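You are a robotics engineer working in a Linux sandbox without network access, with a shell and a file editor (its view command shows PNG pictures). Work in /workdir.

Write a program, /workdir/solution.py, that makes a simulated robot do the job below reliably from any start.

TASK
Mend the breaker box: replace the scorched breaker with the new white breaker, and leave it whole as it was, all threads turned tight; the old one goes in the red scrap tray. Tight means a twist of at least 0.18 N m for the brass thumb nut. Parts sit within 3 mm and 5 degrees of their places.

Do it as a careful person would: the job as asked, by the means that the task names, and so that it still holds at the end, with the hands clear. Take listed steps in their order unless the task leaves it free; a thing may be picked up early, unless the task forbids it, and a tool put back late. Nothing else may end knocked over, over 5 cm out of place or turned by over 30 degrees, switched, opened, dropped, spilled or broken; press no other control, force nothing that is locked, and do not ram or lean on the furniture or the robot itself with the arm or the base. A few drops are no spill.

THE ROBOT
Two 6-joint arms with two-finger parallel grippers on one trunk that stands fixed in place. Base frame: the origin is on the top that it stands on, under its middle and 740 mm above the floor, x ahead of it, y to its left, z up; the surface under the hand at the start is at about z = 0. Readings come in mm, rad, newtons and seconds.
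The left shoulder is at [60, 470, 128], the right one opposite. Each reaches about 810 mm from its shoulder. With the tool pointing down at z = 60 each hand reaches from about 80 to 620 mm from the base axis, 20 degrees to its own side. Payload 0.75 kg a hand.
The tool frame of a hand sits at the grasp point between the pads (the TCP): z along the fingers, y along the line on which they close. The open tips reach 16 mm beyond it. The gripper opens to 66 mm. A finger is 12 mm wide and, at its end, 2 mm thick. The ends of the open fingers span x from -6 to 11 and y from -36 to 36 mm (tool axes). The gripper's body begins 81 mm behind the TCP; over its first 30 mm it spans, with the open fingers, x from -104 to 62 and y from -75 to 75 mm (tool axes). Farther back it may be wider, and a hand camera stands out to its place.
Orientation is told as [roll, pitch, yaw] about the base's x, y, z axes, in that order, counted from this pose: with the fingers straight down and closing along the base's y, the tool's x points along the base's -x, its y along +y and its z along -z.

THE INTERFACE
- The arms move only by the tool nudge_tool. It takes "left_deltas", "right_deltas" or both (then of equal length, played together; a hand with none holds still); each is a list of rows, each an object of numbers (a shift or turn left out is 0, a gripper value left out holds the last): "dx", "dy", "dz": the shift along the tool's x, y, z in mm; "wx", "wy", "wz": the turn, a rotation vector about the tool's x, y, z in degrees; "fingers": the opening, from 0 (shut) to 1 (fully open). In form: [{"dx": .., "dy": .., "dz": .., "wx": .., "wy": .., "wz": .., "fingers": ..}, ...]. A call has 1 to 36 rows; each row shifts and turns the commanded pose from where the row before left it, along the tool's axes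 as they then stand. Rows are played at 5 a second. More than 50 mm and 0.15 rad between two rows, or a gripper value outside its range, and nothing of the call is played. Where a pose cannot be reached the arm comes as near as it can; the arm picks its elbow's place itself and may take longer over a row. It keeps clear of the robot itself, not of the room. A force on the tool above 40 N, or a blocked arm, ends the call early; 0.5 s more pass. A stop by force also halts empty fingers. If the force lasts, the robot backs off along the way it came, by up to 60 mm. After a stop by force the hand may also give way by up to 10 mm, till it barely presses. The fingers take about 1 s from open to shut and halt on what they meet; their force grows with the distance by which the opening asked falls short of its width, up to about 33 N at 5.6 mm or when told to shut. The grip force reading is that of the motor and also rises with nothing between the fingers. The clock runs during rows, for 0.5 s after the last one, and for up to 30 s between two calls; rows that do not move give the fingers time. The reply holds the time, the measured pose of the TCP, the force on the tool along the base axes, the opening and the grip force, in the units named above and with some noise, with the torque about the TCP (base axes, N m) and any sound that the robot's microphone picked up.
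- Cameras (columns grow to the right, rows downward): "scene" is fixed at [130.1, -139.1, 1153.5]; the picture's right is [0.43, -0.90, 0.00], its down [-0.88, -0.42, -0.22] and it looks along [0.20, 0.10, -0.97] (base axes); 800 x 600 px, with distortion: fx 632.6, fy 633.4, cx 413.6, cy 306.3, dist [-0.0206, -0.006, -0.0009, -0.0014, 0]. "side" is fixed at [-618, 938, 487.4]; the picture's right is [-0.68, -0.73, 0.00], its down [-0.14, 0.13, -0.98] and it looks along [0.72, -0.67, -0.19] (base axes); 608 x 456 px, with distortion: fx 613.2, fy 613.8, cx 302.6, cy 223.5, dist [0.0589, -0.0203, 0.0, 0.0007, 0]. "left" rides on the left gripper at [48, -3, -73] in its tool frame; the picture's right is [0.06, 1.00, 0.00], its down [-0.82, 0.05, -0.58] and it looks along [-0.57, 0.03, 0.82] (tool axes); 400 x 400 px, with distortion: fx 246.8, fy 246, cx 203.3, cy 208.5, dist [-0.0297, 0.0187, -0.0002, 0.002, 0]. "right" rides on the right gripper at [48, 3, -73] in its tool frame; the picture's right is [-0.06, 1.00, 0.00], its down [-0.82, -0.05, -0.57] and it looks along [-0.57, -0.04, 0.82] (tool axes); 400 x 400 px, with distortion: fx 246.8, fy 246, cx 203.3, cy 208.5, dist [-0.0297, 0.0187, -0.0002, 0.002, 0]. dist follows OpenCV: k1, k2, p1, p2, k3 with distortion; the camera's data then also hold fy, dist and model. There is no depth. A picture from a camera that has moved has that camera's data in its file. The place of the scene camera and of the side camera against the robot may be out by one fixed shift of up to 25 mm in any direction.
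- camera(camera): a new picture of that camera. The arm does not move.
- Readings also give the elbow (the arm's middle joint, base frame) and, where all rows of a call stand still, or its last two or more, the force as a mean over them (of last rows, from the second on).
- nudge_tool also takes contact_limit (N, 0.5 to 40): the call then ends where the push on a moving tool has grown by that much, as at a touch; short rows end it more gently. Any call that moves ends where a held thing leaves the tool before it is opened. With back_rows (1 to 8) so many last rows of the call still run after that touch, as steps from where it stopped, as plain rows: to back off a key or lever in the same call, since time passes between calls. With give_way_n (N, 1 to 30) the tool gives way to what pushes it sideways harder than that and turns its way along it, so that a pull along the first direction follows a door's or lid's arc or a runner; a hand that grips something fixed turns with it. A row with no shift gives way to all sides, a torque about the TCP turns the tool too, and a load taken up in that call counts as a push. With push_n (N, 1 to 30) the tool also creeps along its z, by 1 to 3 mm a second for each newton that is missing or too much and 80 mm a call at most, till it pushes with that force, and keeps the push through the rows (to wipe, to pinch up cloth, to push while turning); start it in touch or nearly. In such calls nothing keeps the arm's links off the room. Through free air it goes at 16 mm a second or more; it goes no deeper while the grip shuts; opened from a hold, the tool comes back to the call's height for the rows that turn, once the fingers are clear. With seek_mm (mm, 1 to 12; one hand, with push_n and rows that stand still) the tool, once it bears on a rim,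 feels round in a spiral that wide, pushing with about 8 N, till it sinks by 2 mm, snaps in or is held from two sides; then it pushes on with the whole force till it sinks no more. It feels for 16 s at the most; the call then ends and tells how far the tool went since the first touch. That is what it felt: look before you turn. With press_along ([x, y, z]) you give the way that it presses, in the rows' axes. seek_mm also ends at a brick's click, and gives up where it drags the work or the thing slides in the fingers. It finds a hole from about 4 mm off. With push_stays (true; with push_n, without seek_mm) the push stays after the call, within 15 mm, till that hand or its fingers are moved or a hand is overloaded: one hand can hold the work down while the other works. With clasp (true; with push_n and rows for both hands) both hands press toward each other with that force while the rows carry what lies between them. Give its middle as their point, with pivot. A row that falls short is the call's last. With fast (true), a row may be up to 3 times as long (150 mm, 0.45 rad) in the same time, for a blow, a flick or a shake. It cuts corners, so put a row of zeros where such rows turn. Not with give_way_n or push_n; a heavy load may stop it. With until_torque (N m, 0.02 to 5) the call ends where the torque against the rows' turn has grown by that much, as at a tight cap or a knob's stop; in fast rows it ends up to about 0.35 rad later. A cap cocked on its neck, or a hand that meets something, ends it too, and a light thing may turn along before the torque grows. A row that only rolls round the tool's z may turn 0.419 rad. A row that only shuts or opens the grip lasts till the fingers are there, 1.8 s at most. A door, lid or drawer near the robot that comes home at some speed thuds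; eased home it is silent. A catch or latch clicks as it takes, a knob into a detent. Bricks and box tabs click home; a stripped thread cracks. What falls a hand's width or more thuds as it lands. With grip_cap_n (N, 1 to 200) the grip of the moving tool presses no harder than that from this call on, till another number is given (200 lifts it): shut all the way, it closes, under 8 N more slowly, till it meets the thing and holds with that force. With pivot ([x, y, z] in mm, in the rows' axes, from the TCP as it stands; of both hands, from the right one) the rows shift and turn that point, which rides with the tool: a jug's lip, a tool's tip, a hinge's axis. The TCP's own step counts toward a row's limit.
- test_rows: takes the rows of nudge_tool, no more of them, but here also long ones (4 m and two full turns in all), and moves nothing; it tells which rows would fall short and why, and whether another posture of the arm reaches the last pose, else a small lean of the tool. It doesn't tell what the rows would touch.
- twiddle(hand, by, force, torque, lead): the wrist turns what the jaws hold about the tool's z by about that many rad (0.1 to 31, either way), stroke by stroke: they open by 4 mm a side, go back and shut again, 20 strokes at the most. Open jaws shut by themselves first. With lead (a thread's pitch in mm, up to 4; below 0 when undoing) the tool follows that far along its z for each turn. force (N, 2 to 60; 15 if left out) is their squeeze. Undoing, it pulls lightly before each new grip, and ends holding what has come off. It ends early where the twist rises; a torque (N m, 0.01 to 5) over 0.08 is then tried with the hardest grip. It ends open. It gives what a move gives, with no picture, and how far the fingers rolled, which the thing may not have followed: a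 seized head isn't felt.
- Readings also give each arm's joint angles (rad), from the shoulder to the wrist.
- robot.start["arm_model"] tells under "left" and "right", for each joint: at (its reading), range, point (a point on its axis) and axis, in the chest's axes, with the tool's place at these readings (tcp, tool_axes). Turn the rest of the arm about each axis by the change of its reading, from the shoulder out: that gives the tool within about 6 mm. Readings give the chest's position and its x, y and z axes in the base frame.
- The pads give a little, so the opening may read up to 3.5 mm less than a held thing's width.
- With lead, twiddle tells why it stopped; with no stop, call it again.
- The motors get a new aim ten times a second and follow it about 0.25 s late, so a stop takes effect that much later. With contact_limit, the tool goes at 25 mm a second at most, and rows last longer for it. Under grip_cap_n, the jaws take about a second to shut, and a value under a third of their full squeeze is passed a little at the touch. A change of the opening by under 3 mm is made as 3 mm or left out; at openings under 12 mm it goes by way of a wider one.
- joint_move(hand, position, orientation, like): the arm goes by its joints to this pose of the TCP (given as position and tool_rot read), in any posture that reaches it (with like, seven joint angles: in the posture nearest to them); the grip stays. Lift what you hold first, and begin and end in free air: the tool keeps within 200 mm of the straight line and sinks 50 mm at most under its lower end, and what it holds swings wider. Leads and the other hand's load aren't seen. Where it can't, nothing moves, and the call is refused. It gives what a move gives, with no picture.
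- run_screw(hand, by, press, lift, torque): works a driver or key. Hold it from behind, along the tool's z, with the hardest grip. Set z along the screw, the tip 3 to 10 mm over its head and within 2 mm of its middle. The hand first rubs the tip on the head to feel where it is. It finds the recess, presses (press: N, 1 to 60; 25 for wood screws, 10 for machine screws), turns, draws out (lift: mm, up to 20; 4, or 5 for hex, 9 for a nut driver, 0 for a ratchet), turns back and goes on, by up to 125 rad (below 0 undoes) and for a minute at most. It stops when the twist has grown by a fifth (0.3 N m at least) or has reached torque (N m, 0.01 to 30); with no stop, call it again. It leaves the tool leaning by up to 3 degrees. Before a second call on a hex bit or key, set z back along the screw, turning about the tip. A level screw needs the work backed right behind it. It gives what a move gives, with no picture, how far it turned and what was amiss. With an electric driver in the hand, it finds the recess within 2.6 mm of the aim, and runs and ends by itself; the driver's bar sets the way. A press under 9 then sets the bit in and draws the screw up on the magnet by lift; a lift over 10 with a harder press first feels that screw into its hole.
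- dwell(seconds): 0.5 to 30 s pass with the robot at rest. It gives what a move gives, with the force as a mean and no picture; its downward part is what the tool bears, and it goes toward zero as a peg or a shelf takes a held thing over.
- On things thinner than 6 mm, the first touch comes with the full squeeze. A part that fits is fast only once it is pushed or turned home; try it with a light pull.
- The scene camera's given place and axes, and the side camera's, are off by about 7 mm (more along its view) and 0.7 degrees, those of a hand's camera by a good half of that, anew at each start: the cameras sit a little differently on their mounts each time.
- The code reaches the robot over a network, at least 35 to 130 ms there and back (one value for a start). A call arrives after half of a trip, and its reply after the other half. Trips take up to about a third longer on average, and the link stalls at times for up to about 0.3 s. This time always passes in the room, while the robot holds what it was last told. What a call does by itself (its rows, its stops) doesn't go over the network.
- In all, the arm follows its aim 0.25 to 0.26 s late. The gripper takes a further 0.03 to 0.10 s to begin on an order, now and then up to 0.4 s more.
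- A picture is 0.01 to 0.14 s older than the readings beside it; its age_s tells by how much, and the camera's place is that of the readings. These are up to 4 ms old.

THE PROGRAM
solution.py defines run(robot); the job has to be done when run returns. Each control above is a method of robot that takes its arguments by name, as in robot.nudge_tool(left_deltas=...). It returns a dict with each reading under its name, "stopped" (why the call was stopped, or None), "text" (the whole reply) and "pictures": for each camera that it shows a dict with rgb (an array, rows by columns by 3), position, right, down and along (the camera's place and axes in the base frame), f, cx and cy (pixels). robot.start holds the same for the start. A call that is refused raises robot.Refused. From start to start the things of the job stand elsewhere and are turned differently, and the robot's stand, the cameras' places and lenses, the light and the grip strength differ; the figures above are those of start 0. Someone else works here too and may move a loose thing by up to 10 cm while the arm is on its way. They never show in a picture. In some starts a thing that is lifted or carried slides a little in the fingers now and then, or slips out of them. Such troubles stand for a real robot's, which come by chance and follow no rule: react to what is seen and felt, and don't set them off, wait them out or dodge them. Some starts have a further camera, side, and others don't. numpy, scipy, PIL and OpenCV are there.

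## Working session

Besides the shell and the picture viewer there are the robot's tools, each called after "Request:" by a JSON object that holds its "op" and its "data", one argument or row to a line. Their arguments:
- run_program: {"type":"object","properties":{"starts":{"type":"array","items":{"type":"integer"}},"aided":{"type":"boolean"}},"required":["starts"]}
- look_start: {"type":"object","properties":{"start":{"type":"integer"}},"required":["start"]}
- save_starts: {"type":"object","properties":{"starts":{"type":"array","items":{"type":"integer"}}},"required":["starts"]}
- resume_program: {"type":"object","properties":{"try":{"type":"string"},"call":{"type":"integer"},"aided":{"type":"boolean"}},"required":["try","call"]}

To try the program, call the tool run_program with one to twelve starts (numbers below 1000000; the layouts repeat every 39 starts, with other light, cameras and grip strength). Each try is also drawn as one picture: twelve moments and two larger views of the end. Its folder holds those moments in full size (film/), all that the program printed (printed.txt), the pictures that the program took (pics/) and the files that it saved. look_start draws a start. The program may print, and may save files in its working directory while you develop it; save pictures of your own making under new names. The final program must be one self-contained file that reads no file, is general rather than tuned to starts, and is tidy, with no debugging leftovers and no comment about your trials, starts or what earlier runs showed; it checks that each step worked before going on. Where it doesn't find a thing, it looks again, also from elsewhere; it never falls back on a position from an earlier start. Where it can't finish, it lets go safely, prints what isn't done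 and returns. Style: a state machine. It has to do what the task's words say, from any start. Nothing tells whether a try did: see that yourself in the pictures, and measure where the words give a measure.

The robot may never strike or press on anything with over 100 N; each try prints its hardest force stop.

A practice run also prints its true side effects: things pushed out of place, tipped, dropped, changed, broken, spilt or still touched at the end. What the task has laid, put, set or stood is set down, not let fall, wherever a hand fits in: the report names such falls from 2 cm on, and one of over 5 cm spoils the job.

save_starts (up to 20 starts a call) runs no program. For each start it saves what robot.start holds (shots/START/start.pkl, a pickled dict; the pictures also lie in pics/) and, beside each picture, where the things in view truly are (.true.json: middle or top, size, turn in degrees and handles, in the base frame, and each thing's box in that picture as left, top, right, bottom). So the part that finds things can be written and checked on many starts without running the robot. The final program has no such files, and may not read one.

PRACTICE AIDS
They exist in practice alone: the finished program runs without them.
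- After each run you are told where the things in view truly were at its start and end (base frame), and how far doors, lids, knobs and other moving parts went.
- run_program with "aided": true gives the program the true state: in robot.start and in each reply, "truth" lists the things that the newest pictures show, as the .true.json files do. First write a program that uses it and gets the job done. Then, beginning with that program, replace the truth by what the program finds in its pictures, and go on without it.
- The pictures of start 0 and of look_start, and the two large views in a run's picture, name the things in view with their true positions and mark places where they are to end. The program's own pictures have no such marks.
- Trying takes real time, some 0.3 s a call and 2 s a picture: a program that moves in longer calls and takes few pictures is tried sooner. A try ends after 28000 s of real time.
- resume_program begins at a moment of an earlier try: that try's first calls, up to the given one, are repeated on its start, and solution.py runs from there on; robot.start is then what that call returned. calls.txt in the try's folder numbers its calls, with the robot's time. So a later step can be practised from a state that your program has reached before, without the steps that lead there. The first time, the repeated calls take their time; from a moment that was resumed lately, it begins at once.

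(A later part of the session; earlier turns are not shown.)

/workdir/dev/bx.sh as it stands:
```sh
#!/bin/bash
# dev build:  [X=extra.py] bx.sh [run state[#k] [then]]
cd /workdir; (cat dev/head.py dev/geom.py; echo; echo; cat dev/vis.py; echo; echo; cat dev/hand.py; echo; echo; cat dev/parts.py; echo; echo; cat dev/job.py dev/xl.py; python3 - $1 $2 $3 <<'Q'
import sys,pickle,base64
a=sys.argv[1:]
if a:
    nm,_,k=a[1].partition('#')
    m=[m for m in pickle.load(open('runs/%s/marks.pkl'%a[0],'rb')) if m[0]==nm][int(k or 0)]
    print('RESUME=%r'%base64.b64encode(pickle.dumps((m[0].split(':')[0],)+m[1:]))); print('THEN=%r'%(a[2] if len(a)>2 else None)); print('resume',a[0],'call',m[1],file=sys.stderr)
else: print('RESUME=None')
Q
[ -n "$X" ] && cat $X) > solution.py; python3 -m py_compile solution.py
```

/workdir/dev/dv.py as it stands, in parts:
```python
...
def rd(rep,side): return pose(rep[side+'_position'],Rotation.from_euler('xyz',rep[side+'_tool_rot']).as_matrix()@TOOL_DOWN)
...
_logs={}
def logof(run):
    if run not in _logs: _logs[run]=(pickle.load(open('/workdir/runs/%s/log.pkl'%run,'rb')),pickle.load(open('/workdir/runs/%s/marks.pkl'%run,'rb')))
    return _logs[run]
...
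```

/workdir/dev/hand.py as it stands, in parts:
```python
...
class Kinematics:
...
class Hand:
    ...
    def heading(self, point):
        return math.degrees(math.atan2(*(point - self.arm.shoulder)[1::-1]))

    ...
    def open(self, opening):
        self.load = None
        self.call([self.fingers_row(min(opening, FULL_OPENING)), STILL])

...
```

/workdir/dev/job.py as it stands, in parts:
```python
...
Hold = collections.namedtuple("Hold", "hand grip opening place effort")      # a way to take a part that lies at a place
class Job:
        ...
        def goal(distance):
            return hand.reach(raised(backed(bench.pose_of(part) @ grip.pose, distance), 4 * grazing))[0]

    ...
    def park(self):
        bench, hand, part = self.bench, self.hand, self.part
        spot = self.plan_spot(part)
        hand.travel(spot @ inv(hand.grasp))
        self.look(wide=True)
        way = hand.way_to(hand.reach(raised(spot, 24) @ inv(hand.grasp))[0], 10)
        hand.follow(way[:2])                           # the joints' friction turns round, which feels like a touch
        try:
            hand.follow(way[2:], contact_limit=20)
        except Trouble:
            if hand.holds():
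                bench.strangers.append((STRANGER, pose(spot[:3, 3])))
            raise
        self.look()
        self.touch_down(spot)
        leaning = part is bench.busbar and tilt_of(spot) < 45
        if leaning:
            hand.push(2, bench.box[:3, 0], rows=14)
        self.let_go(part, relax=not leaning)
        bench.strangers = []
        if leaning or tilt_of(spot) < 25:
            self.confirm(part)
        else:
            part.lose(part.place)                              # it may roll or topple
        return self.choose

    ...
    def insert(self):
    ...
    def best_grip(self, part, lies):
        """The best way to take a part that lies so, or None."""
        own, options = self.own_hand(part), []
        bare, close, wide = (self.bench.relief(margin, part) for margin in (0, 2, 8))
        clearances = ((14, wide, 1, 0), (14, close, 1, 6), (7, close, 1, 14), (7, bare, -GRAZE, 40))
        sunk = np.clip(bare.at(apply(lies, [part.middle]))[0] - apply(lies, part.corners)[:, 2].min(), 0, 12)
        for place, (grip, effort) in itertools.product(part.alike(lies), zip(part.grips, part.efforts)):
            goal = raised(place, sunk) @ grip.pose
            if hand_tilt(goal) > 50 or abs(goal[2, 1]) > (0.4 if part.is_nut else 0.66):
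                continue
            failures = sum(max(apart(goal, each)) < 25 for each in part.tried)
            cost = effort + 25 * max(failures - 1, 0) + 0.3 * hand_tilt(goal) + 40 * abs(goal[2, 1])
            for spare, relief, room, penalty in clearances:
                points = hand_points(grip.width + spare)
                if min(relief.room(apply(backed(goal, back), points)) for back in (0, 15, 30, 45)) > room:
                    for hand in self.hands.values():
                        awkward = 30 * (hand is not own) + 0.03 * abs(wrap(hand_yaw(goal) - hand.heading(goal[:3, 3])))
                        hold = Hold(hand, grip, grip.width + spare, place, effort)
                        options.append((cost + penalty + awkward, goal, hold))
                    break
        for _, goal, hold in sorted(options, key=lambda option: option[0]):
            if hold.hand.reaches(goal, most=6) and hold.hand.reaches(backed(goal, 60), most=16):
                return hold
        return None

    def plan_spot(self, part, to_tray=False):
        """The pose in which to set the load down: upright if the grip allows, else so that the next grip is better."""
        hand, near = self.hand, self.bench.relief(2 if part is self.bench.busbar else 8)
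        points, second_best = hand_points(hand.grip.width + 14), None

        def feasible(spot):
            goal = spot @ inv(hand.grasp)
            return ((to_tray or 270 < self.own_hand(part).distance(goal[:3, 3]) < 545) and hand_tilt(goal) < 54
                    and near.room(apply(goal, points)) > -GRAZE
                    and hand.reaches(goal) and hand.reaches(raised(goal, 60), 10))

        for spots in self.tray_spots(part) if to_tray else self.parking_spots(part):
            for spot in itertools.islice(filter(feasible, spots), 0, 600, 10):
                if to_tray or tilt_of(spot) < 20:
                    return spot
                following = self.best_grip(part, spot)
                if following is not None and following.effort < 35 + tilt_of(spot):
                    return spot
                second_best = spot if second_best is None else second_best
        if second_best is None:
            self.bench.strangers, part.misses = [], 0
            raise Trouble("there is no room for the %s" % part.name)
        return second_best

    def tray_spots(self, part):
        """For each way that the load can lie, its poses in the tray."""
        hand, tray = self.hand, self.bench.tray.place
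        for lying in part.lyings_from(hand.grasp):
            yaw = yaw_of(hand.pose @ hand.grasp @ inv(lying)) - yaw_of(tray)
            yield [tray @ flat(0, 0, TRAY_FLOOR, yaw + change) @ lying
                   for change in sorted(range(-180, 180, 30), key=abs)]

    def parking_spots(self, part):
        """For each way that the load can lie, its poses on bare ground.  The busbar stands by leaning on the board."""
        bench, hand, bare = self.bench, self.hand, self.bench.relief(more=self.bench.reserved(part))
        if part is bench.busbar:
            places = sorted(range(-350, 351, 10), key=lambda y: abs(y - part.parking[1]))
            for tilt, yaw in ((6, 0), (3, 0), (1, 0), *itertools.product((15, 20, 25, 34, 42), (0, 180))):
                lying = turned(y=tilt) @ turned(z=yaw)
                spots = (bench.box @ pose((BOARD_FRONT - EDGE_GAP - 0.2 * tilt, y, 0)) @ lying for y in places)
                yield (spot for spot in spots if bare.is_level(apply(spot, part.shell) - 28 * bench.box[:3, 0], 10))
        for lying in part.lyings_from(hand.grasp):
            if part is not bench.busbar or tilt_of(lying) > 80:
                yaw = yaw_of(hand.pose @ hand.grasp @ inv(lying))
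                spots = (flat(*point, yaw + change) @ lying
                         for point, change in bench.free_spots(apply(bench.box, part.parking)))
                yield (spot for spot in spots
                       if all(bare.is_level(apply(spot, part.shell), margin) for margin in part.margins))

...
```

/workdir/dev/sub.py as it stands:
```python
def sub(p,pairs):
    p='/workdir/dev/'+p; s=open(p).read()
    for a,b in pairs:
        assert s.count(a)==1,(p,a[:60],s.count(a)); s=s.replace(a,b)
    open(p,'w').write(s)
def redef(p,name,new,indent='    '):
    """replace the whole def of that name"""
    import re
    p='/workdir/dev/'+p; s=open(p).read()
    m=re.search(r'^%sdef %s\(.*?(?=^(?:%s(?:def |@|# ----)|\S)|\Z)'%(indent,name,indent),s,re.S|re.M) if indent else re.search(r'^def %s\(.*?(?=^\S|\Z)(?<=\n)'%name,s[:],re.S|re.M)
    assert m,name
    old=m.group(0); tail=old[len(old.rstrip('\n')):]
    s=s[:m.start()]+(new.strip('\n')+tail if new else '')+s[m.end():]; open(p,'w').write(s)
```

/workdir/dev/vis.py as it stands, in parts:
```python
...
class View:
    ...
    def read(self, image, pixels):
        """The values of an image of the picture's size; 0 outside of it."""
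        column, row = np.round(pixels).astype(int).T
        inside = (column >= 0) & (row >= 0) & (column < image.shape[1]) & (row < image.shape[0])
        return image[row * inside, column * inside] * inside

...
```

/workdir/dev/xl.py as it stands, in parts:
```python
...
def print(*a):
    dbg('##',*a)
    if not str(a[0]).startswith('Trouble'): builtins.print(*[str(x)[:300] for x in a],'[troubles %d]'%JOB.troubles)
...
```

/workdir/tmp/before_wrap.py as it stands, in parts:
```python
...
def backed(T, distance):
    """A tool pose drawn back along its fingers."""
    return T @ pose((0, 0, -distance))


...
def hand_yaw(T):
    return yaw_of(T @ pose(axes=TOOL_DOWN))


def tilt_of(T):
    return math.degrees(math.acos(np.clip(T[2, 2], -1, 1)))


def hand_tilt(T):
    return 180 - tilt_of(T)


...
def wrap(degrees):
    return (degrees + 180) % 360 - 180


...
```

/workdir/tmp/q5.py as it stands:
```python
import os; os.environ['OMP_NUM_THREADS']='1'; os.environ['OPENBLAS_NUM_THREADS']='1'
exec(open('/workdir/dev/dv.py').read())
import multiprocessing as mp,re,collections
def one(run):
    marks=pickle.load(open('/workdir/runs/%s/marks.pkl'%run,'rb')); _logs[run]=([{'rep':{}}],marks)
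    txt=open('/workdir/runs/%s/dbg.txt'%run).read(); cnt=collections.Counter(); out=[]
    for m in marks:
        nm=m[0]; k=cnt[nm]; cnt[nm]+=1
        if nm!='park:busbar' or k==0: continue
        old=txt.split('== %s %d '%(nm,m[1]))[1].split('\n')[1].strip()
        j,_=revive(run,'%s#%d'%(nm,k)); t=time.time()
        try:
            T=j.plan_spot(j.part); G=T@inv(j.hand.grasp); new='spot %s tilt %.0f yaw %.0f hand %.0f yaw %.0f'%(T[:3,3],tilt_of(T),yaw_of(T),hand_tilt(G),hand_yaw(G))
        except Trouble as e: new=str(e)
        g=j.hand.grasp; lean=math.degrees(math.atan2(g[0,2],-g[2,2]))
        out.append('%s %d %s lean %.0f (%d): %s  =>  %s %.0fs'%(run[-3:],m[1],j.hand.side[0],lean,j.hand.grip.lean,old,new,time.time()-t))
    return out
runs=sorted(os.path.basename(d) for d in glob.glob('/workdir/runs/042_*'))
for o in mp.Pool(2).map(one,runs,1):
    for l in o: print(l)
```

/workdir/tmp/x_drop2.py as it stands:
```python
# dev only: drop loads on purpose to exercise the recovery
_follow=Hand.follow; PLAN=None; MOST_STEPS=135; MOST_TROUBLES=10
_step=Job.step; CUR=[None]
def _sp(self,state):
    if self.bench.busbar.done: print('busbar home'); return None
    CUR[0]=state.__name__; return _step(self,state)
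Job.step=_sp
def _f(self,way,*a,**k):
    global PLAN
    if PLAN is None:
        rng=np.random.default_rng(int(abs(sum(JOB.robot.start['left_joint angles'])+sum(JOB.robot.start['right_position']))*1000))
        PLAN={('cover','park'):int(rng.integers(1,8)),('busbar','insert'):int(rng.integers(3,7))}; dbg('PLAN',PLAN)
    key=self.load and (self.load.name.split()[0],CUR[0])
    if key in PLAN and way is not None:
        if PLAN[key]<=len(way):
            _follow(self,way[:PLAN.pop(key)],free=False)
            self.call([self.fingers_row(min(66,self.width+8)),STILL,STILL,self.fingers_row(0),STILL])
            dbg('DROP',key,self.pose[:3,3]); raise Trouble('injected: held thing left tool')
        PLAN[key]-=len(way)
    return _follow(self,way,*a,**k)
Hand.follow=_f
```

```bash
cd /workdir; cat > tmp/w3.py <<'EOF'
import sys; sys.path.insert(0,'dev')
from sub import sub
sub('job.py',[
("""        for spots in self.tray_spots(part) if to_tray else self.parking_spots(part):
            for spot in itertools.islice(filter(feasible, spots), 0, 600, 10):
                if to_tray or tilt_of(spot) < 20:
                    return spot
                following = self.best_grip(part, spot)
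                if following is not None and following.effort < 35 + tilt_of(spot):
                    return spot
                second_best = spot if second_best is None else second_best
""","""        for spots in self.tray_spots(part) if to_tray else self.parking_spots(part):
            for skip, spot in zip(range(5, 300, 4), filter(feasible, spots)):
                if to_tray or tilt_of(spot) < 20:
                    return spot
                following = self.best_grip(part, spot)
                if following is not None and following.effort < 35 + tilt_of(spot):
                    return spot
                second_best = spot if second_best is None else second_best
                next(itertools.islice(spots, skip, None), None)            # those next to it are no better
"""),
("""                        awkward = 30 * (hand is not own) + 0.03 * abs(wrap(hand_yaw(goal) - hand.heading(goal[:3, 3])))
                        hold = Hold(hand, grip, grip.width + spare, place, effort)
                        options.append((cost + penalty + awkward, goal, hold))
""","""                        hold = Hold(hand, grip, grip.width + spare, place, effort + 30 * (hand is not own))
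                        roll = abs(wrap(hand_yaw(goal) - hand.heading(goal[:3, 3])))
                        options.append((hold.effort + cost + penalty + 0.03 * roll, goal, hold))
"""),
("cost = effort + 25 * max(failures - 1, 0)","cost = 25 * max(failures - 1, 0)"),
])
EOF
python3 tmp/w3.py; sed -i 's/out.append(.%s %d %s lean/f=j.bench.busbar and j.best_grip(j.part,T); new+=" next "+(f and "%s %d"%(f.hand.side,f.grip.lean) or "-")\n        out.append('"'"'%s %d %s lean/; s/if nm!=.park:busbar. or k==0: continue/if nm!="park:busbar" or k==0 or m[1] not in (403,437,475,513,470,420,427,477,453,441,562,576,631,669,715,751): continue/' tmp/q5.py; timeout 280 python3 tmp/q5.py | sed 's/ hand [0-9]* [0-9.]*s  =>/ =>/'
```

```text
157 403 r lean 92 (92): spot [128.4  50.1  10.3] tilt 110 =>  spot [ 412.8 -207.7   22.3] tilt 110 yaw 10 hand 18 yaw 10 next right 60 5s
157 437 l lean 62 (60): spot [69.9 41.8 10.3] tilt 110 =>  spot [69.9 41.8 10.3] tilt 110 yaw -141 hand 48 yaw -141 next left 64 7s
157 475 l lean 64 (64): spot [89.8 22.  10.3] tilt 110 =>  spot [89.8 22.  10.3] tilt 110 yaw -142 hand 46 yaw -142 next right 72 8s
157 513 l lean 64 (64): spot [69.7 42.  10.3] tilt 110 =>  spot [89.7 22.  10.3] tilt 110 yaw -142 hand 46 yaw -142 next right 72 9s
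158 470 r lean 114 (100): spot [ 313.  -290.2   22.3] tilt 110 =>  spot [ 343.  -230.2   22.3] tilt 110 yaw -1 hand 4 yaw -1 next right 64 3s
160 420 r lean 81 (80): spot [126.4  -9.8   6.8] tilt 90 =>  spot [126.4   0.2   6.8] tilt 90 yaw -1 hand 9 yaw 179 next right 56 0s
160 427 r lean 114 (80): spot [ 216.4 -209.8   18.8] tilt 90 =>  spot [123.3  41.9   6.8] tilt 90 yaw -61 hand 24 yaw 120 next right 52 0s
160 477 r lean 84 (84): spot [ 226.4 -209.2   18.8] tilt 90 =>  spot [116.4   0.8   6.8] tilt 90 yaw -3 hand 6 yaw 177 next right 56 0s
161 453 r lean 95 (96): spot [ 302.2 -284.5   22.3] tilt 110 =>  spot [ 452.8 -217.8   22.3] tilt 110 yaw 10 hand 15 yaw 10 next right 64 11s
162 475 r lean 52 (52): spot [178.9 -13.6   0. ] tilt 34 =>  spot [178.9 -13.6   0. ] tilt 34 yaw 1 hand 18 yaw -179 next right 20 0s
163 441 r lean 80 (80): spot [106.4  -8.9   6.8] tilt 90 =>  spot [126.4  41.1   6.8] tilt 90 yaw -5 hand 10 yaw 176 next right 60 1s
163 477 r lean 55 (56): spot [176.9 -13.4   0. ] tilt 42 =>  spot [176.9 -13.4   0. ] tilt 42 yaw 1 hand 14 yaw -179 next right -44 0s
221 562 r lean 92 (92): spot [113.   71.7   7.8] tilt 92 =>  spot [113.   71.7   7.8] tilt 92 yaw 119 hand 0 yaw 122 next right 52 9s
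221 576 r lean 114 (92): spot [147.  -10.4  10.3] tilt 110 =>  spot [147.  -10.4  10.3] tilt 110 yaw -178 hand 4 yaw -177 next right 92 19s
221 631 r lean 89 (88): spot [127.8  66.2   5.8] tilt 89 =>  spot [102.8  90.8  10.3] tilt 110 yaw 123 hand 21 yaw 123 next right 64 1s
221 669 r lean 114 (88): spot [147.  -10.8  10.3] tilt 110 =>  spot [147.  -10.8  10.3] tilt 110 yaw -177 hand 4 yaw -176 next right 88 12s
221 715 r lean 88 (88): spot [112.7  81.5   5.6] tilt 88 =>  spot [103.   91.   10.3] tilt 110 yaw 123 hand 22 yaw 123 next right 64 1s
221 751 r lean 72 (72): spot [113.1  71.   10.3] tilt 110 =>  spot [113.1  71.   10.3] tilt 110 yaw 122 hand 38 yaw 122 next right 68 7s
```

```bash
cd /workdir; cat > tmp/w4.py <<'EOF'
import sys; sys.path.insert(0,'dev')
from sub import sub
sub('job.py',[
("itertools.product((15, 20, 25, 34, 42), (0, 180))","itertools.product((15, 20, 25, 34, 42, 50), (0, 180))"),
("leaning = part is bench.busbar and tilt_of(spot) < 45","leaning = part is bench.busbar and tilt_of(spot) < 55"),
])
EOF
python3 tmp/w4.py; timeout 280 python3 tmp/q5.py | sed 's/ hand [0-9]* [0-9.]*s  =>/ =>/' | head -5; timeout 200 python3 tmp/q4.py | grep -v "029_start119\|park:busbar: spot \[1[78]"; sed "s/dbg('PLAN',PLAN)/PLAN.pop(('cover','park')); dbg('PLAN',PLAN)/" tmp/x_drop2.py > tmp/x_drop3.py; X=tmp/x_drop3.py dev/bx.sh
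```

```text
157 403 r lean 92 (92): spot [128.4  50.1  10.3] tilt 110 =>  spot [ 412.8 -207.7   22.3] tilt 110 yaw 10 hand 18 yaw 10 next right 60 6s
157 437 l lean 62 (60): spot [69.9 41.8 10.3] tilt 110 =>  spot [170.6  -6.7   0. ] tilt 50 yaw -180 hand 12 yaw 179 next right 36 0s
157 475 l lean 64 (64): spot [89.8 22.  10.3] tilt 110 =>  spot [170.6  -6.7   0. ] tilt 50 yaw -180 hand 14 yaw -179 next right 36 0s
157 513 l lean 64 (64): spot [69.7 42.  10.3] tilt 110 =>  spot [170.6  -6.7   0. ] tilt 50 yaw -180 hand 14 yaw -180 next right 36 0s
158 470 r lean 114 (100): spot [ 313.  -290.2   22.3] tilt 110 =>  spot [ 343.  -230.2   22.3] tilt 110 yaw -1 hand 4 yaw -1 next right 64 3s
034_start127 take:busbar: grip right lean -20 False open 53.0 tilt 1 yaw -0 0.5s  =>  grip right lean -16 False open 53.0 tilt 3 yaw -0
034_start134 take:busbar: grip right lean -24 False open 53.0 tilt 0 yaw -0 0.5s  =>  grip right lean -20 False open 53.0 tilt 4 yaw -0
```

Request:
{"op": "run_program", "data": {
  "starts": [157,158,160,221],
  "aided": true
}}

```text
start 157: the program ran to its end; ended at 1058 s after 634 calls; force stops 0; side effects: none; picture: runs/043_start157/film.png
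truly, at the start (base frame, mm): grey breaker cover middle [318.0, -45.0, 67.0], turned -90.0 degrees; grey main switch middle [318.0, -9.0, 57.0], turned -90.0 degrees; new white breaker middle [458.0, -241.0, 49.0], turned -109.0 degrees; cream lighting breaker middle [318.0, -81.0, 57.0], turned -90.0 degrees; orange busbar middle [349.0, -45.0, 70.0], turned -90.0 degrees; brass thumb nut middle [318.0, 36.0, 81.0], turned -90.0 degrees; brass thumb nut middle [318.0, -126.0, 81.0], turned -90.0 degrees; scorched breaker middle [318.0, -45.0, 57.0], turned -90.0 degrees; red scrap tray inside top [428.0, -365.0, 16.0], turned -90.0 degrees; wooden breaker case middle [318.0, -45.0, 51.0], turned -90.0 degrees; red scrap tray middle [428.0, -365.0, 30.0], turned -90.0 degrees; teal kit board middle [358.0, -45.0, 19.0], turned -90.0 degrees; breaker box leaflet middle [636.0, -320.0, 133.0], turned -90.0 degrees; fuse board leaflet middle [636.0, 120.0, 133.0], turned -90.0 degrees
truly, at the end (base frame, mm): grey breaker cover middle [102.0, -192.0, 24.0], turned -90.0 degrees; grey main switch middle [317.0, -10.0, 57.0], turned -90.0 degrees; new white breaker middle [317.0, -46.0, 57.0], turned -90.0 degrees; cream lighting breaker middle [317.0, -82.0, 57.0], turned -90.0 degrees; orange busbar middle [349.0, -46.0, 70.0], turned -90.0 degrees; brass thumb nut middle [321.0, 111.0, 20.0], turned 13.0 degrees; brass thumb nut middle [320.0, -207.0, 20.0], turned -1.0 degrees; scorched breaker middle [424.0, -367.0, 53.0], turned -90.0 degrees; red scrap tray inside top [428.0, -365.0, 16.0], turned -90.0 degrees; wooden breaker case middle [317.0, -46.0, 51.0], turned -90.0 degrees; teal kit board middle [358.0, -45.0, 19.0], turned -90.0 degrees; blue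 wash tub middle [404.0, 510.0, 25.0], turned -90.0 degrees; fuse board leaflet middle [636.0, 120.0, 133.0], turned -90.0 degrees; red scrap tray middle [428.0, -365.0, 30.0], turned -90.0 degrees; breaker box leaflet middle [636.0, -320.0, 133.0], turned -90.0 degrees
busbar home [troubles 2]

start 158: the program ran to its end; ended at 896 s after 554 calls; force stops 0; side effects: none; picture: runs/043_start158/film.png
truly, at the start (base frame, mm): grey breaker cover middle [318.0, -45.0, 67.0], turned -90.0 degrees; grey main switch middle [318.0, -9.0, 57.0], turned -90.0 degrees; new white breaker middle [360.0, -208.0, 49.0], turned -170.0 degrees; cream lighting breaker middle [318.0, -81.0, 57.0], turned -90.0 degrees; orange busbar middle [349.0, -45.0, 70.0], turned -90.0 degrees; brass thumb nut middle [318.0, 36.0, 81.0], turned -90.0 degrees; brass thumb nut middle [318.0, -126.0, 81.0], turned -90.0 degrees; scorched breaker middle [318.0, -45.0, 57.0], turned -90.0 degrees; red scrap tray inside top [428.0, -365.0, 16.0], turned -90.0 degrees; wooden breaker case middle [318.0, -45.0, 51.0], turned -90.0 degrees; teal kit board middle [358.0, -45.0, 19.0], turned -90.0 degrees; fuse board leaflet middle [636.0, 120.0, 133.0], turned -90.0 degrees; red scrap tray middle [428.0, -365.0, 30.0], turned -90.0 degrees; breaker box leaflet middle [636.0, -320.0, 133.0], turned -90.0 degrees
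truly, at the end (base frame, mm): grey breaker cover middle [107.0, -192.0, 24.0], turned -89.0 degrees; grey main switch middle [318.0, -9.0, 57.0], turned -90.0 degrees; new white breaker middle [317.0, -45.0, 57.0], turned -90.0 degrees; cream lighting breaker middle [317.0, -81.0, 57.0], turned -90.0 degrees; orange busbar middle [349.0, -45.0, 70.0], turned -91.0 degrees; brass thumb nut middle [312.0, 119.0, 20.0], turned 17.0 degrees; brass thumb nut middle [282.0, -203.0, 20.0], turned 12.0 degrees; scorched breaker middle [427.0, -365.0, 53.0], turned -90.0 degrees; wooden breaker case middle [317.0, -45.0, 51.0], turned -90.0 degrees; teal kit board middle [358.0, -45.0, 19.0], turned -90.0 degrees; fuse board leaflet middle [636.0, 120.0, 133.0], turned -90.0 degrees; red scrap tray middle [428.0, -365.0, 30.0], turned -90.0 degrees; breaker box leaflet middle [636.0, -320.0, 133.0], turned -90.0 degrees
truly, parts that move: 6 A stock carton lid turns from 0 (shut) to 170 (open) degrees: -0 at the start, -0 to -0 on the way, -0 at the end
busbar home [troubles 2]

start 160: the program ran to its end; ended at 1065 s after 592 calls; force stops 0; side effects: none; picture: runs/043_start160/film.png
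truly, at the start (base frame, mm): grey breaker cover middle [318.0, -45.0, 67.0], turned -90.0 degrees; grey main switch middle [318.0, -9.0, 57.0], turned -90.0 degrees; new white breaker middle [445.0, -151.0, 49.0], turned -147.0 degrees; cream lighting breaker middle [318.0, -81.0, 57.0], turned -90.0 degrees; orange busbar middle [349.0, -45.0, 70.0], turned -90.0 degrees; brass thumb nut middle [318.0, 36.0, 81.0], turned -90.0 degrees; brass thumb nut middle [318.0, -126.0, 81.0], turned -90.0 degrees; scorched breaker middle [318.0, -45.0, 57.0], turned -90.0 degrees; red scrap tray inside top [422.0, -323.0, 16.0], turned -99.0 degrees; wooden breaker case middle [318.0, -45.0, 51.0], turned -90.0 degrees; teal kit board middle [358.0, -45.0, 19.0], turned -90.0 degrees; red scrap tray middle [422.0, -323.0, 30.0], turned -99.0 degrees; fuse board leaflet middle [636.0, 120.0, 133.0], turned -90.0 degrees; breaker box leaflet middle [636.0, -320.0, 133.0], turned -90.0 degrees
truly, at the end (base frame, mm): grey breaker cover middle [109.0, -187.0, 24.0], turned -90.0 degrees; grey main switch middle [317.0, -8.0, 57.0], turned -90.0 degrees; new white breaker middle [317.0, -44.0, 57.0], turned -90.0 degrees; cream lighting breaker middle [318.0, -80.0, 57.0], turned -90.0 degrees; orange busbar middle [349.0, -44.0, 70.0], turned -90.0 degrees; brass thumb nut middle [316.0, 117.0, 20.0], turned 10.0 degrees; brass thumb nut middle [316.0, -205.0, 20.0], turned 2.0 degrees; scorched breaker middle [420.0, -327.0, 53.0], turned -90.0 degrees; red scrap tray inside top [422.0, -323.0, 16.0], turned -99.0 degrees; wooden breaker case middle [317.0, -44.0, 51.0], turned -90.0 degrees; teal kit board middle [358.0, -45.0, 19.0], turned -90.0 degrees; green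 t-shirt middle [277.0, 507.0, 29.0], its own corners (two of the hem, then the upper outer ends) [[191.0, 506.0, 6.0], [275.0, 474.0, 18.0], [254.0, 606.0, 5.0], [261.0, 433.0, 5.0]], the middle of its top edge [343.0, 594.0, 7.0], 19% lying open; blue wash tub middle [404.0, 510.0, 25.0], turned -90.0 degrees; red scrap tray middle [422.0, -323.0, 30.0], turned -99.0 degrees; fuse board leaflet middle [636.0, 120.0, 133.0], turned -90.0 degrees; breaker box leaflet middle [636.0, -320.0, 133.0], turned -90.0 degrees
truly, parts that move: 6 A stock carton lid turns from 0 (shut) to 170 (open) degrees: -0 at the start, -0 to -0 on the way, -0 at the end
busbar home [troubles 3]

start 221: the program ran to its end; ended at 1618 s after 777 calls; force stops 0; side effects: none; picture: runs/043_start221/film.png
truly, at the start (base frame, mm): grey breaker cover middle [318.0, -45.0, 67.0], turned -90.0 degrees; grey main switch middle [318.0, -9.0, 57.0], turned -90.0 degrees; new white breaker middle [443.0, -34.0, 49.0], turned 1.0 degrees; cream lighting breaker middle [318.0, -81.0, 57.0], turned -90.0 degrees; orange busbar middle [349.0, -45.0, 70.0], turned -90.0 degrees; brass thumb nut middle [318.0, 36.0, 81.0], turned -90.0 degrees; brass thumb nut middle [318.0, -126.0, 81.0], turned -90.0 degrees; scorched breaker middle [318.0, -45.0, 57.0], turned -90.0 degrees; red scrap tray inside top [371.0, -294.0, 16.0], turned -79.0 degrees; wooden breaker case middle [318.0, -45.0, 51.0], turned -90.0 degrees; teal kit board middle [358.0, -45.0, 19.0], turned -90.0 degrees; red scrap tray middle [371.0, -294.0, 30.0], turned -79.0 degrees; fuse board leaflet middle [636.0, 120.0, 133.0], turned -90.0 degrees; breaker box leaflet middle [636.0, -320.0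, 133.0], turned -90.0 degrees
truly, at the end (base frame, mm): grey breaker cover middle [105.0, -192.0, 24.0], turned -91.0 degrees; grey main switch middle [318.0, -9.0, 57.0], turned -90.0 degrees; new white breaker middle [318.0, -45.0, 57.0], turned -90.0 degrees; cream lighting breaker middle [318.0, -81.0, 57.0], turned -90.0 degrees; orange busbar middle [225.0, 51.0, 18.0], turned -92.0 degrees; brass thumb nut middle [319.0, 112.0, 20.0], turned 16.0 degrees; brass thumb nut middle [253.0, -203.0, 20.0], turned -1.0 degrees; scorched breaker middle [373.0, -295.0, 53.0], turned -90.0 degrees; red scrap tray inside top [371.0, -294.0, 16.0], turned -79.0 degrees; blue wash tub middle [404.0, 510.0, 25.0], turned -90.0 degrees; red scrap tray middle [371.0, -294.0, 30.0], turned -79.0 degrees; grey t-shirt middle [496.0, 507.0, 29.0], its own corners (two of the hem, then the upper outer ends) [[411.0, 506.0, 6.0], [494.0, 474.0, 18.0], [474.0, 607.0, 5.0], [481.0, 433.0, 5.0]], the middle of its top edge [563.0, 594.0, 7.0], 19% lying open; breaker box leaflet middle [636.0, -320.0, 133.0], turned -90.0 degrees; stock carton middle [100.0, -770.0, 440.0], turned -180.0 degrees
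Not done: the left thumb nut, the right thumb nut, the cover, the busbar. [troubles 10]
```

```bash
cd /workdir; cp dev/old/final_041.py solution.py; show(){ awk '/DROP \(.busbar/{p=1} p' runs/043_start$1/dbg.txt | grep "DROP\|^##\|grip \|spot \|true\|^== \(take\|park\|insert\)" | sed 's/ t [0-9.]* shift .*//; s/array//g; s/ [0-9.]*s$//; s/\.0//g; s/^ *//; s/^== //; s/## Trouble: /!/; s/ False//; s/:busbar//' | uniq | tr '\n' ' ' | sed 's/ take /\ntake /g' | cut -c1-300 | head -$2; echo; }; for s in 157 158 160 221; do echo "=== $s"; show $s 18; done
```

```text
=== 157
DROP ('busbar', 'insert') [194.2  -5.7 158.9] !injected: held thing left tool. true [([208, -16, 19], -112, 90)]
take 367 grip right lean 88 open 53 tilt 3 yaw 158 !the busbar is not where it was. true [([208, -16, 19], -112, 90)]
take 383 grip right lean 84 open 53 tilt 6 yaw 158 true [([207, -16, 47], -112, 90)] park 398 spot [117.3 -14.9   6.8] tilt 90 hand 6 true [([133, -21, 7], -112, 90)]
take 417 grip right lean 68 open 53 tilt 25 yaw 158 true [([134, -19, 35], -112, 90)] park 435 spot [127.4 -14.8   6.8] tilt 90 hand 22 true [([141, -23, 7], -113, 90)]
take 454 grip right lean 64 open 46 tilt 28 yaw 158 true [([141, -22, 34], -112, 90)] park 469 spot [170.4  -6.7   0. ] tilt 50 hand 14 true [([181, -5, 10], -89, 47)]
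take 482 grip right lean 40 open 46 tilt 8 yaw -179 true [([182, -4, 31], -89, 49)] park 509 spot [176.4  -6.7   0. ] tilt 20 hand 19 true [([186, -5, 12], -90, 30)]
take 522 grip right lean 16 open 53 tilt 15 yaw 180
take 533 grip right lean 32 open 46 tilt 17 yaw 180 true [([186, -3, 32], -90, 30)] park 548 spot [177.4  -6.7   0. ] tilt 15 hand 17 true [([187, -5, 13], -90, 19)]
take 561 grip right lean -16 open 53 tilt 3 yaw -0 true [([188, -3, 37], -90, 19)] park 577 spot [179.2  -6.7   0. ] tilt 6 hand 10 true [([186, -6, 14], -90, 5)]
take 590 grip right lean 0 True open 53 tilt 7 yaw 1 true [([187, -6, 36], -90, 5)] insert 603 true [([348, -46, 72], -90, 2)] true [([349, -46, 70], -90, 0)] ## busbar home 

=== 158
DROP ('busbar', 'insert') [191.2  -5.7  99. ] !injected: held thing left tool. true [([139, -5, 6], -80, 109)]
take 362 grip right lean 100 open 53 tilt 8 yaw 10 true [([139, -6, 25], -80, 109)] park 375 spot [ 342.8 -227.8   22.3] tilt 110 hand 10 true [([330, -231, 18], -80, 109)]
take 394 grip right lean 64 open 53 tilt 40 yaw 11 true [([331, -231, 46], -79, 109)] park 410 spot [167.9  -4.2   0. ] tilt 50 hand 14 true [([185, -3, 9], 89, 56)]
take 425 grip right lean 40 open 53 tilt 14 yaw 179 true [([185, 1, 28], 89, 58)] park 445 spot [172.9  -4.2   0. ] tilt 25 hand 17 true [([188, -6, 10], 90, 50)]
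take 458 grip right lean 32 open 53 tilt 16 yaw 180 !the grip on the busbar is not right. true [([187, -4, 9], 90, 52)]
take 479 grip right lean 12 True open 53 tilt 17 yaw -180 true [([183, 0, 17], 90, 57)] insert 500 true [([348, -46, 73], -91, 4)] true [([349, -45, 70], -91, 0)] ## busbar home 

=== 160
DROP ('busbar', 'insert') [199.    1.4 160.7] !injected: held thing left tool. true [([201, -14, 19], -56, 90)]
take 406 grip right lean 84 open 46 tilt 10 yaw -146 true [([199, -13, 38], -55, 90)] park 427 spot [118.8  52.2   6.8] tilt 90 hand 6 true [([124, 59, 7], -55, 90)]
take 448 grip right lean -64 open 46 tilt 27 yaw 35 !the busbar is not where it was. true [([124, 59, 7], -55, 90)]
take 464 grip right lean -64 open 46 tilt 27 yaw 35 !the busbar is not where it was. true [([124, 59, 7], -55, 90)]
take 480 grip left lean 52 open 46 tilt 40 yaw -145 true [([125, 57, 31], -55, 90)] park 493 spot [177.5   0.6   0. ] tilt 42 hand 10 true [([183, -7, 11], -90, 42)]
take 506 grip right lean 20 open 53 tilt 22 yaw 179 true [([182, -5, 30], -90, 44)] park 522 spot [182.9   0.6   0. ] tilt 15 hand 18 true [([187, -2, 14], -90, 11)]
take 539 grip right lean -4 True open 53 tilt 5 yaw 0
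take 545 grip right lean -12 True open 53 tilt 4 yaw -1 true [([186, -4, 45], -90, 12)] insert 567 true [([349, -45, 74], -90, 1)] true [([349, -44, 70], -90, 0)] ## busbar home 

=== 221
DROP ('busbar', 'insert') [195.7  -2.9 140.1] !injected: held thing left tool. true [([121, -3, 6], -119, 109)]
take 423 grip right lean 108 open 46 tilt 3 yaw -30 true [([122, 3, 41], -120, 109)] park 442 spot [151.4 -16.2  10.3] tilt 110 hand 2 true [([143, -9, 6], -119, 109)]
take 463 grip right lean 100 open 53 tilt 9 yaw -28 true [([144, -7, 35], -120, 109)] park 479 spot [113.1  71.6   8.8] tilt 100 hand 0 true [([129, 57, 6], 33, 109)]
take 499 grip right lean 76 open 53 tilt 32 yaw 122 true [([131, 58, 26], 32, 109)] park 515 spot [128.7  -3.6  10.3] tilt 110 hand 35 true [([139, 2, 6], 63, 109)]
take 536 grip right lean 80 open 53 tilt 29 yaw 152 true [([132, 6, 24], 64, 109)] park 563 spot [128.  -14.1   4.6] tilt 80 hand 0 true [([146, -21, 6], 63, 109)]
take 581 grip right lean 84 open 46 tilt 27 yaw 153 true [([146, -21, 28], 63, 109)] park 598 spot [136.5 -20.7   5. ] tilt 84 hand 0 true [([155, -16, 6], 92, 109)]
take 617 grip right lean 84 open 53 tilt 24 yaw -178 true [([155, -15, 26], 93, 109)] park 641 spot [136.5 -20.6   5.5] tilt 84 hand 0 true [([157, -16, 6], 92, 109)]
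take 660 grip right lean 76 open 53 tilt 21 yaw -178 !the busbar is not where it was. true [([157, -16, 6], 92, 109)]
take 674 grip right lean 84 open 53 tilt 24 yaw -179 true [([157, -15, 29], 92, 109)] park 690 spot [136.5 -20.3   5.8] tilt 84 hand 0 !the right hand was stopped: right hand out of reach, approached as far as the arm can. true [([162, -20, 71], 89, 65)] true [([161, -22, 96], 89, 65)] park 697 spot
take 717 grip right lean 72 open 46 tilt 36 yaw 148 true [([125, 72, 24], 59, 109)] park 737 spot [233.   49.5  22.3] tilt 110 hand 38 true [([225, 51, 18], -92, 109)]
take 757 grip right lean 52 open 53 tilt 48 yaw -1 !the right hand was stopped: right hand out of reach, approached as far as the arm can. true [([225, 51, 18], -92, 109)] !the right hand was stopped: right hand out of reach, approached as far as the arm can. true [([225, 51, 18], -92, 109)] !the ri
```

```bash
cd /workdir; tail -n 42 runs/043_start221/dbg.txt | grep -v true | sed 's/ shift .*//' | cut -c1-200 | head -24; cat > tmp/j6.py <<'EOF'
exec(open('/workdir/dev/dv.py').read())
np.set_printoptions(precision=2)
log,marks=logof('043_start221')
for i in range(757,len(log)):
    l=log[i]
    if l['name']=='nudge_tool':
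        r=l['rep']; rows=l['kw'].get('right_deltas',[]); print(i,len(rows),r['right_position'],r['right_joint angles'],r['right_contact_force'],[str(r[k])[:90] for k in r if 'out of reach' in k])
EOF
timeout 100 python3 tmp/j6.py
```

```text
   743 busbar 0.58 15 [  5.   -0.4  -0.6  -0.2 -15.6   0.1] tilt 126 1.5s
   743 box 0.63 104 [ 0.9  0.9  0.4 -0.4  0.8 -0.3] 0.9s
   push 2 {'rows': 10} d [ 0.1  1.2 -7.9] F [ -0.6 -11.3   7.2] at [-114.2   97.7  -33.6   -1.5 -110.3   -1.3]
== search:busbar 749 t 1528.3
   754 box 0.85 540 [-1.7 -0.2 -0.4  0.5  0.1 -0.2] 0.2s
   754 busbar 0.79 27 [-0.1  0.1 -2.9 -0.5 -0.5  0.5] 0.1s
   754 detect busbar 1.00 106 (array([224.5,  49.1,  16.4]), 1, 100) [([225.0, 51.0, 18.0], -92.0, 109)] 21.4s
   757 box 0.81 452 [ 0.   0.1  0.7 -0.  -0.1  0.1] 0.3s
   757 busbar 0.80 28 [-0.5 -0.1 -4.6  0.3 -0.9 -0.2] 0.1s
   757 detect busbar 1.00 103 (array([224.5,  49.2,  15.9]), 2, 100) [([225.0, 51.0, 18.0], -92.0, 109)] 17.4s
== take:busbar 757 t 1564.9
   grip right lean 52 False open 53.0 tilt 48 yaw -1 0.0s
   ! 759 {'right hand out of reach, approached as far as the arm can': "row 28 (row 28: the arm would meet the robot's body; short by 9.0 mm and 0.017 rad)"}
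## Trouble: the right hand was stopped: right hand out of reach, approached as far as the arm can.
== recover:busbar 759 t 1593.6
   ! 762 {'right hand out of reach, approached as far as the arm can': "row 1 (row 1: the arm would meet the robot's body; short by 6.0 mm and 0.017 rad)"}
## Trouble: the right hand was stopped: right hand out of reach, approached as far as the arm can.
== recover:busbar 762 t 1597.0
   ! 765 {'right hand out of reach, approached as far as the arm can': "row 1 (row 1: the arm would meet the robot's body; short by 6.0 mm and 0.017 rad)"}
## Trouble: the right hand was stopped: right hand out of reach, approached as far as the arm can.
== recover:busbar 765 t 1600.3
   ! 768 {'right hand out of reach, approached as far as the arm can': "row 1 (row 1: the arm would meet the robot's body; short by 7.0 mm and 0.017 rad)"}
## Trouble: the right hand was stopped: right hand out of reach, approached as far as the arm can.
== recover:busbar 768 t 1603.5
758 0 [296.2, -425.9, 289.9] [0.117, -0.408, 0.0, 1.772, 0.084, 1.724, 0.087] [0.2, 1.2, 0.0] []
759 28 [155.9, 65.2, 121.0] [1.67, 0.833, 0.0, 0.86, -0.845, 1.674, 1.616] [2.0, -16.8, -1.2] ["row 28 (row 28: the arm would meet the robot's body; short by 9.0 mm and 0.017 rad)"]
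760 4 [156.1, 65.4, 121.1] [1.67, 0.833, 0.0, 0.859, -0.846, 1.674, 1.616] [0.8, -15.7, -0.6] []
761 2 [156.4, 65.7, 121.3] [1.67, 0.836, 0.0, 0.855, -0.85, 1.677, 1.616] [1.9, -16.0, -0.8] []
762 5 [156.5, 66.1, 121.1] [1.67, 0.84, 0.0, 0.848, -0.85, 1.681, 1.616] [1.9, -16.3, -1.1] ["row 1 (row 1: the arm would meet the robot's body; short by 6.0 mm and 0.017 rad)"]
763 4 [156.5, 66.2, 121.2] [1.67, 0.84, 0.0, 0.848, -0.85, 1.681, 1.616] [1.3, -15.3, -1.0] []
764 2 [156.5, 66.1, 121.1] [1.67, 0.841, 0.0, 0.848, -0.85, 1.681, 1.616] [0.7, -1.5, 0.1] []
765 6 [156.5, 66.1, 121.0] [1.67, 0.841, 0.0, 0.848, -0.85, 1.681, 1.616] [0.3, -2.0, 1.4] ["row 1 (row 1: the arm would meet the robot's body; short by 6.0 mm and 0.017 rad)"]
766 4 [156.5, 66.1, 120.9] [1.67, 0.841, 0.0, 0.848, -0.85, 1.681, 1.616] [0.3, -1.7, 0.3] []
767 2 [156.5, 66.1, 120.8] [1.67, 0.841, 0.0, 0.848, -0.85, 1.681, 1.616] [-0.2, -2.4, 1.3] []
768 5 [156.5, 66.1, 120.8] [1.67, 0.841, 0.0, 0.848, -0.85, 1.681, 1.616] [-1.0, -2.1, 0.8] ["row 1 (row 1: the arm would meet the robot's body; short by 7.0 mm and 0.017 rad)"]
769 4 [156.5, 66.1, 120.7] [1.67, 0.841, 0.0, 0.848, -0.85, 1.681, 1.616] [1.0, -2.2, 1.2] []
770 2 [156.5, 66.1, 120.6] [1.67, 0.841, 0.0, 0.848, -0.85, 1.681, 1.616] [0.7, -1.8, -0.2] []
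771 6 [156.6, 66.2, 120.7] [1.67, 0.841, 0.0, 0.848, -0.85, 1.681, 1.616] [-0.5, -2.3, 0.9] ["row 1 (row 1: the arm would meet the robot's body; short by 6.0 mm and 0.017 rad)"]
772 4 [156.6, 66.2, 120.6] [1.67, 0.841, 0.0, 0.848, -0.85, 1.681, 1.616] [0.9, -1.5, 1.7] []
773 2 [156.6, 66.2, 120.6] [1.67, 0.841, 0.0, 0.848, -0.85, 1.681, 1.616] [0.7, -2.3, 0.5] []
774 6 [156.6, 66.2, 120.5] [1.67, 0.841, 0.0, 0.848, -0.85, 1.681, 1.616] [-0.5, -1.9, 0.8] ["row 1 (row 1: the arm would meet the robot's body; short by 6.0 mm and 0.017 rad)"]
775 2 [156.6, 66.2, 120.5] [1.67, 0.841, 0.0, 0.848, -0.85, 1.681, 1.616] [0.9, -2.1, -0.5] []
776 1 [156.9, 65.6, 130.3] [1.67, 0.843, 0.0, 0.817, -0.857, 1.709, 1.583] [-0.2, 2.6, -4.3] []
777 28 [292.2, -426.2, 289.9] [0.122, -0.419, 0.0, 1.78, 0.077, 1.73, 0.094] [6.3, 1.9, 4.7] []
```

```bash
cd /workdir; cat > tmp/j7.py <<'EOF'
exec(open('/workdir/dev/dv.py').read())
np.set_printoptions(precision=0)
for run in ('043_start221','042_start160'):
    log,marks=logof(run); arm=Kinematics(log[0]['rep'],'right'); last=None; best=[]
    print('wrist offset',[np.linalg.norm(p-arm.tool[:3,3]).round() for p in arm.points])
    for i,l in enumerate(log):
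        r=l['rep']
        if 'right_position' not in r: continue
        T=rd(r,'right'); e=np.array(r['right_elbow']); w=backed(T,190)[:3,3]
        d=min(math.hypot(*p[:2]) for p in np.linspace(e,w,12)); hb=[round(math.hypot(*backed(T,b)[:2,3])) for b in (80,150,220)]
        bad=any('right hand out of reach' in k for k in r)
        if bad and not last: print(run,i,'STOP forearm %.0f'%d,hb,'tilt %.0f yaw %.0f'%(hand_tilt(T),hand_yaw(T)),T[:3,3])
        elif not bad and not (757<i and run.startswith('043')): best.append((round(min(d,*hb)),i,round(d),hb,round(hand_yaw(T))))
        last=bad or (last and i>757)
    print(sorted(best)[:6]); _logs.clear()
EOF
timeout 100 python3 tmp/j7.py
```

```text
wrist offset [np.float64(392.0), np.float64(366.0), np.float64(313.0), np.float64(198.0), np.float64(200.0), np.float64(95.0)]
043_start221 695 STOP forearm 89 [119, 98, 84] tilt 26 yaw 179 [146.  -6.  93.]
043_start221 759 STOP forearm 19 [120, 92, 90] tilt 50 yaw 4 [156.  65. 121.]
[(53, 749, 53, [145, 107, 80], 0), (54, 750, 54, [144, 106, 78], 1), (65, 744, 65, [151, 109, 73], -1), (66, 742, 66, [152, 110, 73], -1), (67, 746, 67, [154, 112, 75], 0), (68, 745, 68, [154, 112, 75], -1)]
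wrist offset [np.float64(398.0), np.float64(371.0), np.float64(308.0), np.float64(195.0), np.float64(200.0), np.float64(95.0)]
042_start160 425 STOP forearm 88 [116, 101, 90] tilt 19 yaw -175 [135. -10.  82.]
[(80, 220, 92, [144, 110, 80], 97), (81, 221, 92, [144, 110, 81], 97), (81, 222, 93, [144, 110, 81], 97), (82, 218, 94, [146, 112, 82], 96), (88, 426, 88, [116, 101, 90], -175), (88, 427, 88, [116, 102, 91], -175)]
```

```bash
cd /workdir && md5sum solution.py dev/old/final_041.py && wc -l solution.py && ls dev dev/old | head -80 && cat dev/final.sh
```

```text
3cead9368bc9e1b40c2b77d553616aec  solution.py
3cead9368bc9e1b40c2b77d553616aec  dev/old/final_041.py
2028 solution.py
dev:
bx.sh
dv.py
final.sh
geom.py
hand.py
head.py
job.py
lg.py
mont.py
old
parts.py
sh.sh
sub.py
tr.sh
vis.py
xl.py

dev/old:
ba.py
dv.py
e1.py
e2.py
e3.py
e4.py
e5.py
final_035.py
final_041.py
fing.py
geom.py
geom_024.py
geom_025.py
geom_026.py
geom_029.py
geom_034.py
geom_037.py
geom_041.py
hand.py
hand_020.py
hand_021.py
hand_022.py
hand_023.py
hand_024.py
hand_025.py
hand_026.py
hand_029.py
hand_034.py
hand_037.py
hand_041.py
harness.py
head.py
head_024.py
head_025.py
head_026.py
head_029.py
head_034.py
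head_037.py
head_041.py
job.py
job0.py
job_020.py
job_021.py
job_022.py
job_023.py
job_024.py
job_025.py
job_026.py
job_029.py
job_034.py
job_037.py
job_041.py
kin0.py
lg.py
lib0.py
mont.py
parts.py
parts_020.py
parts_021.py
parts_022.py
parts_023.py
#!/bin/bash
cd /workdir; (cat dev/head.py dev/geom.py; echo; echo; cat dev/vis.py; echo; echo; cat dev/hand.py; echo; echo; cat dev/parts.py; echo; echo; cat dev/job.py) > solution.py; python3 -m py_compile solution.py
```

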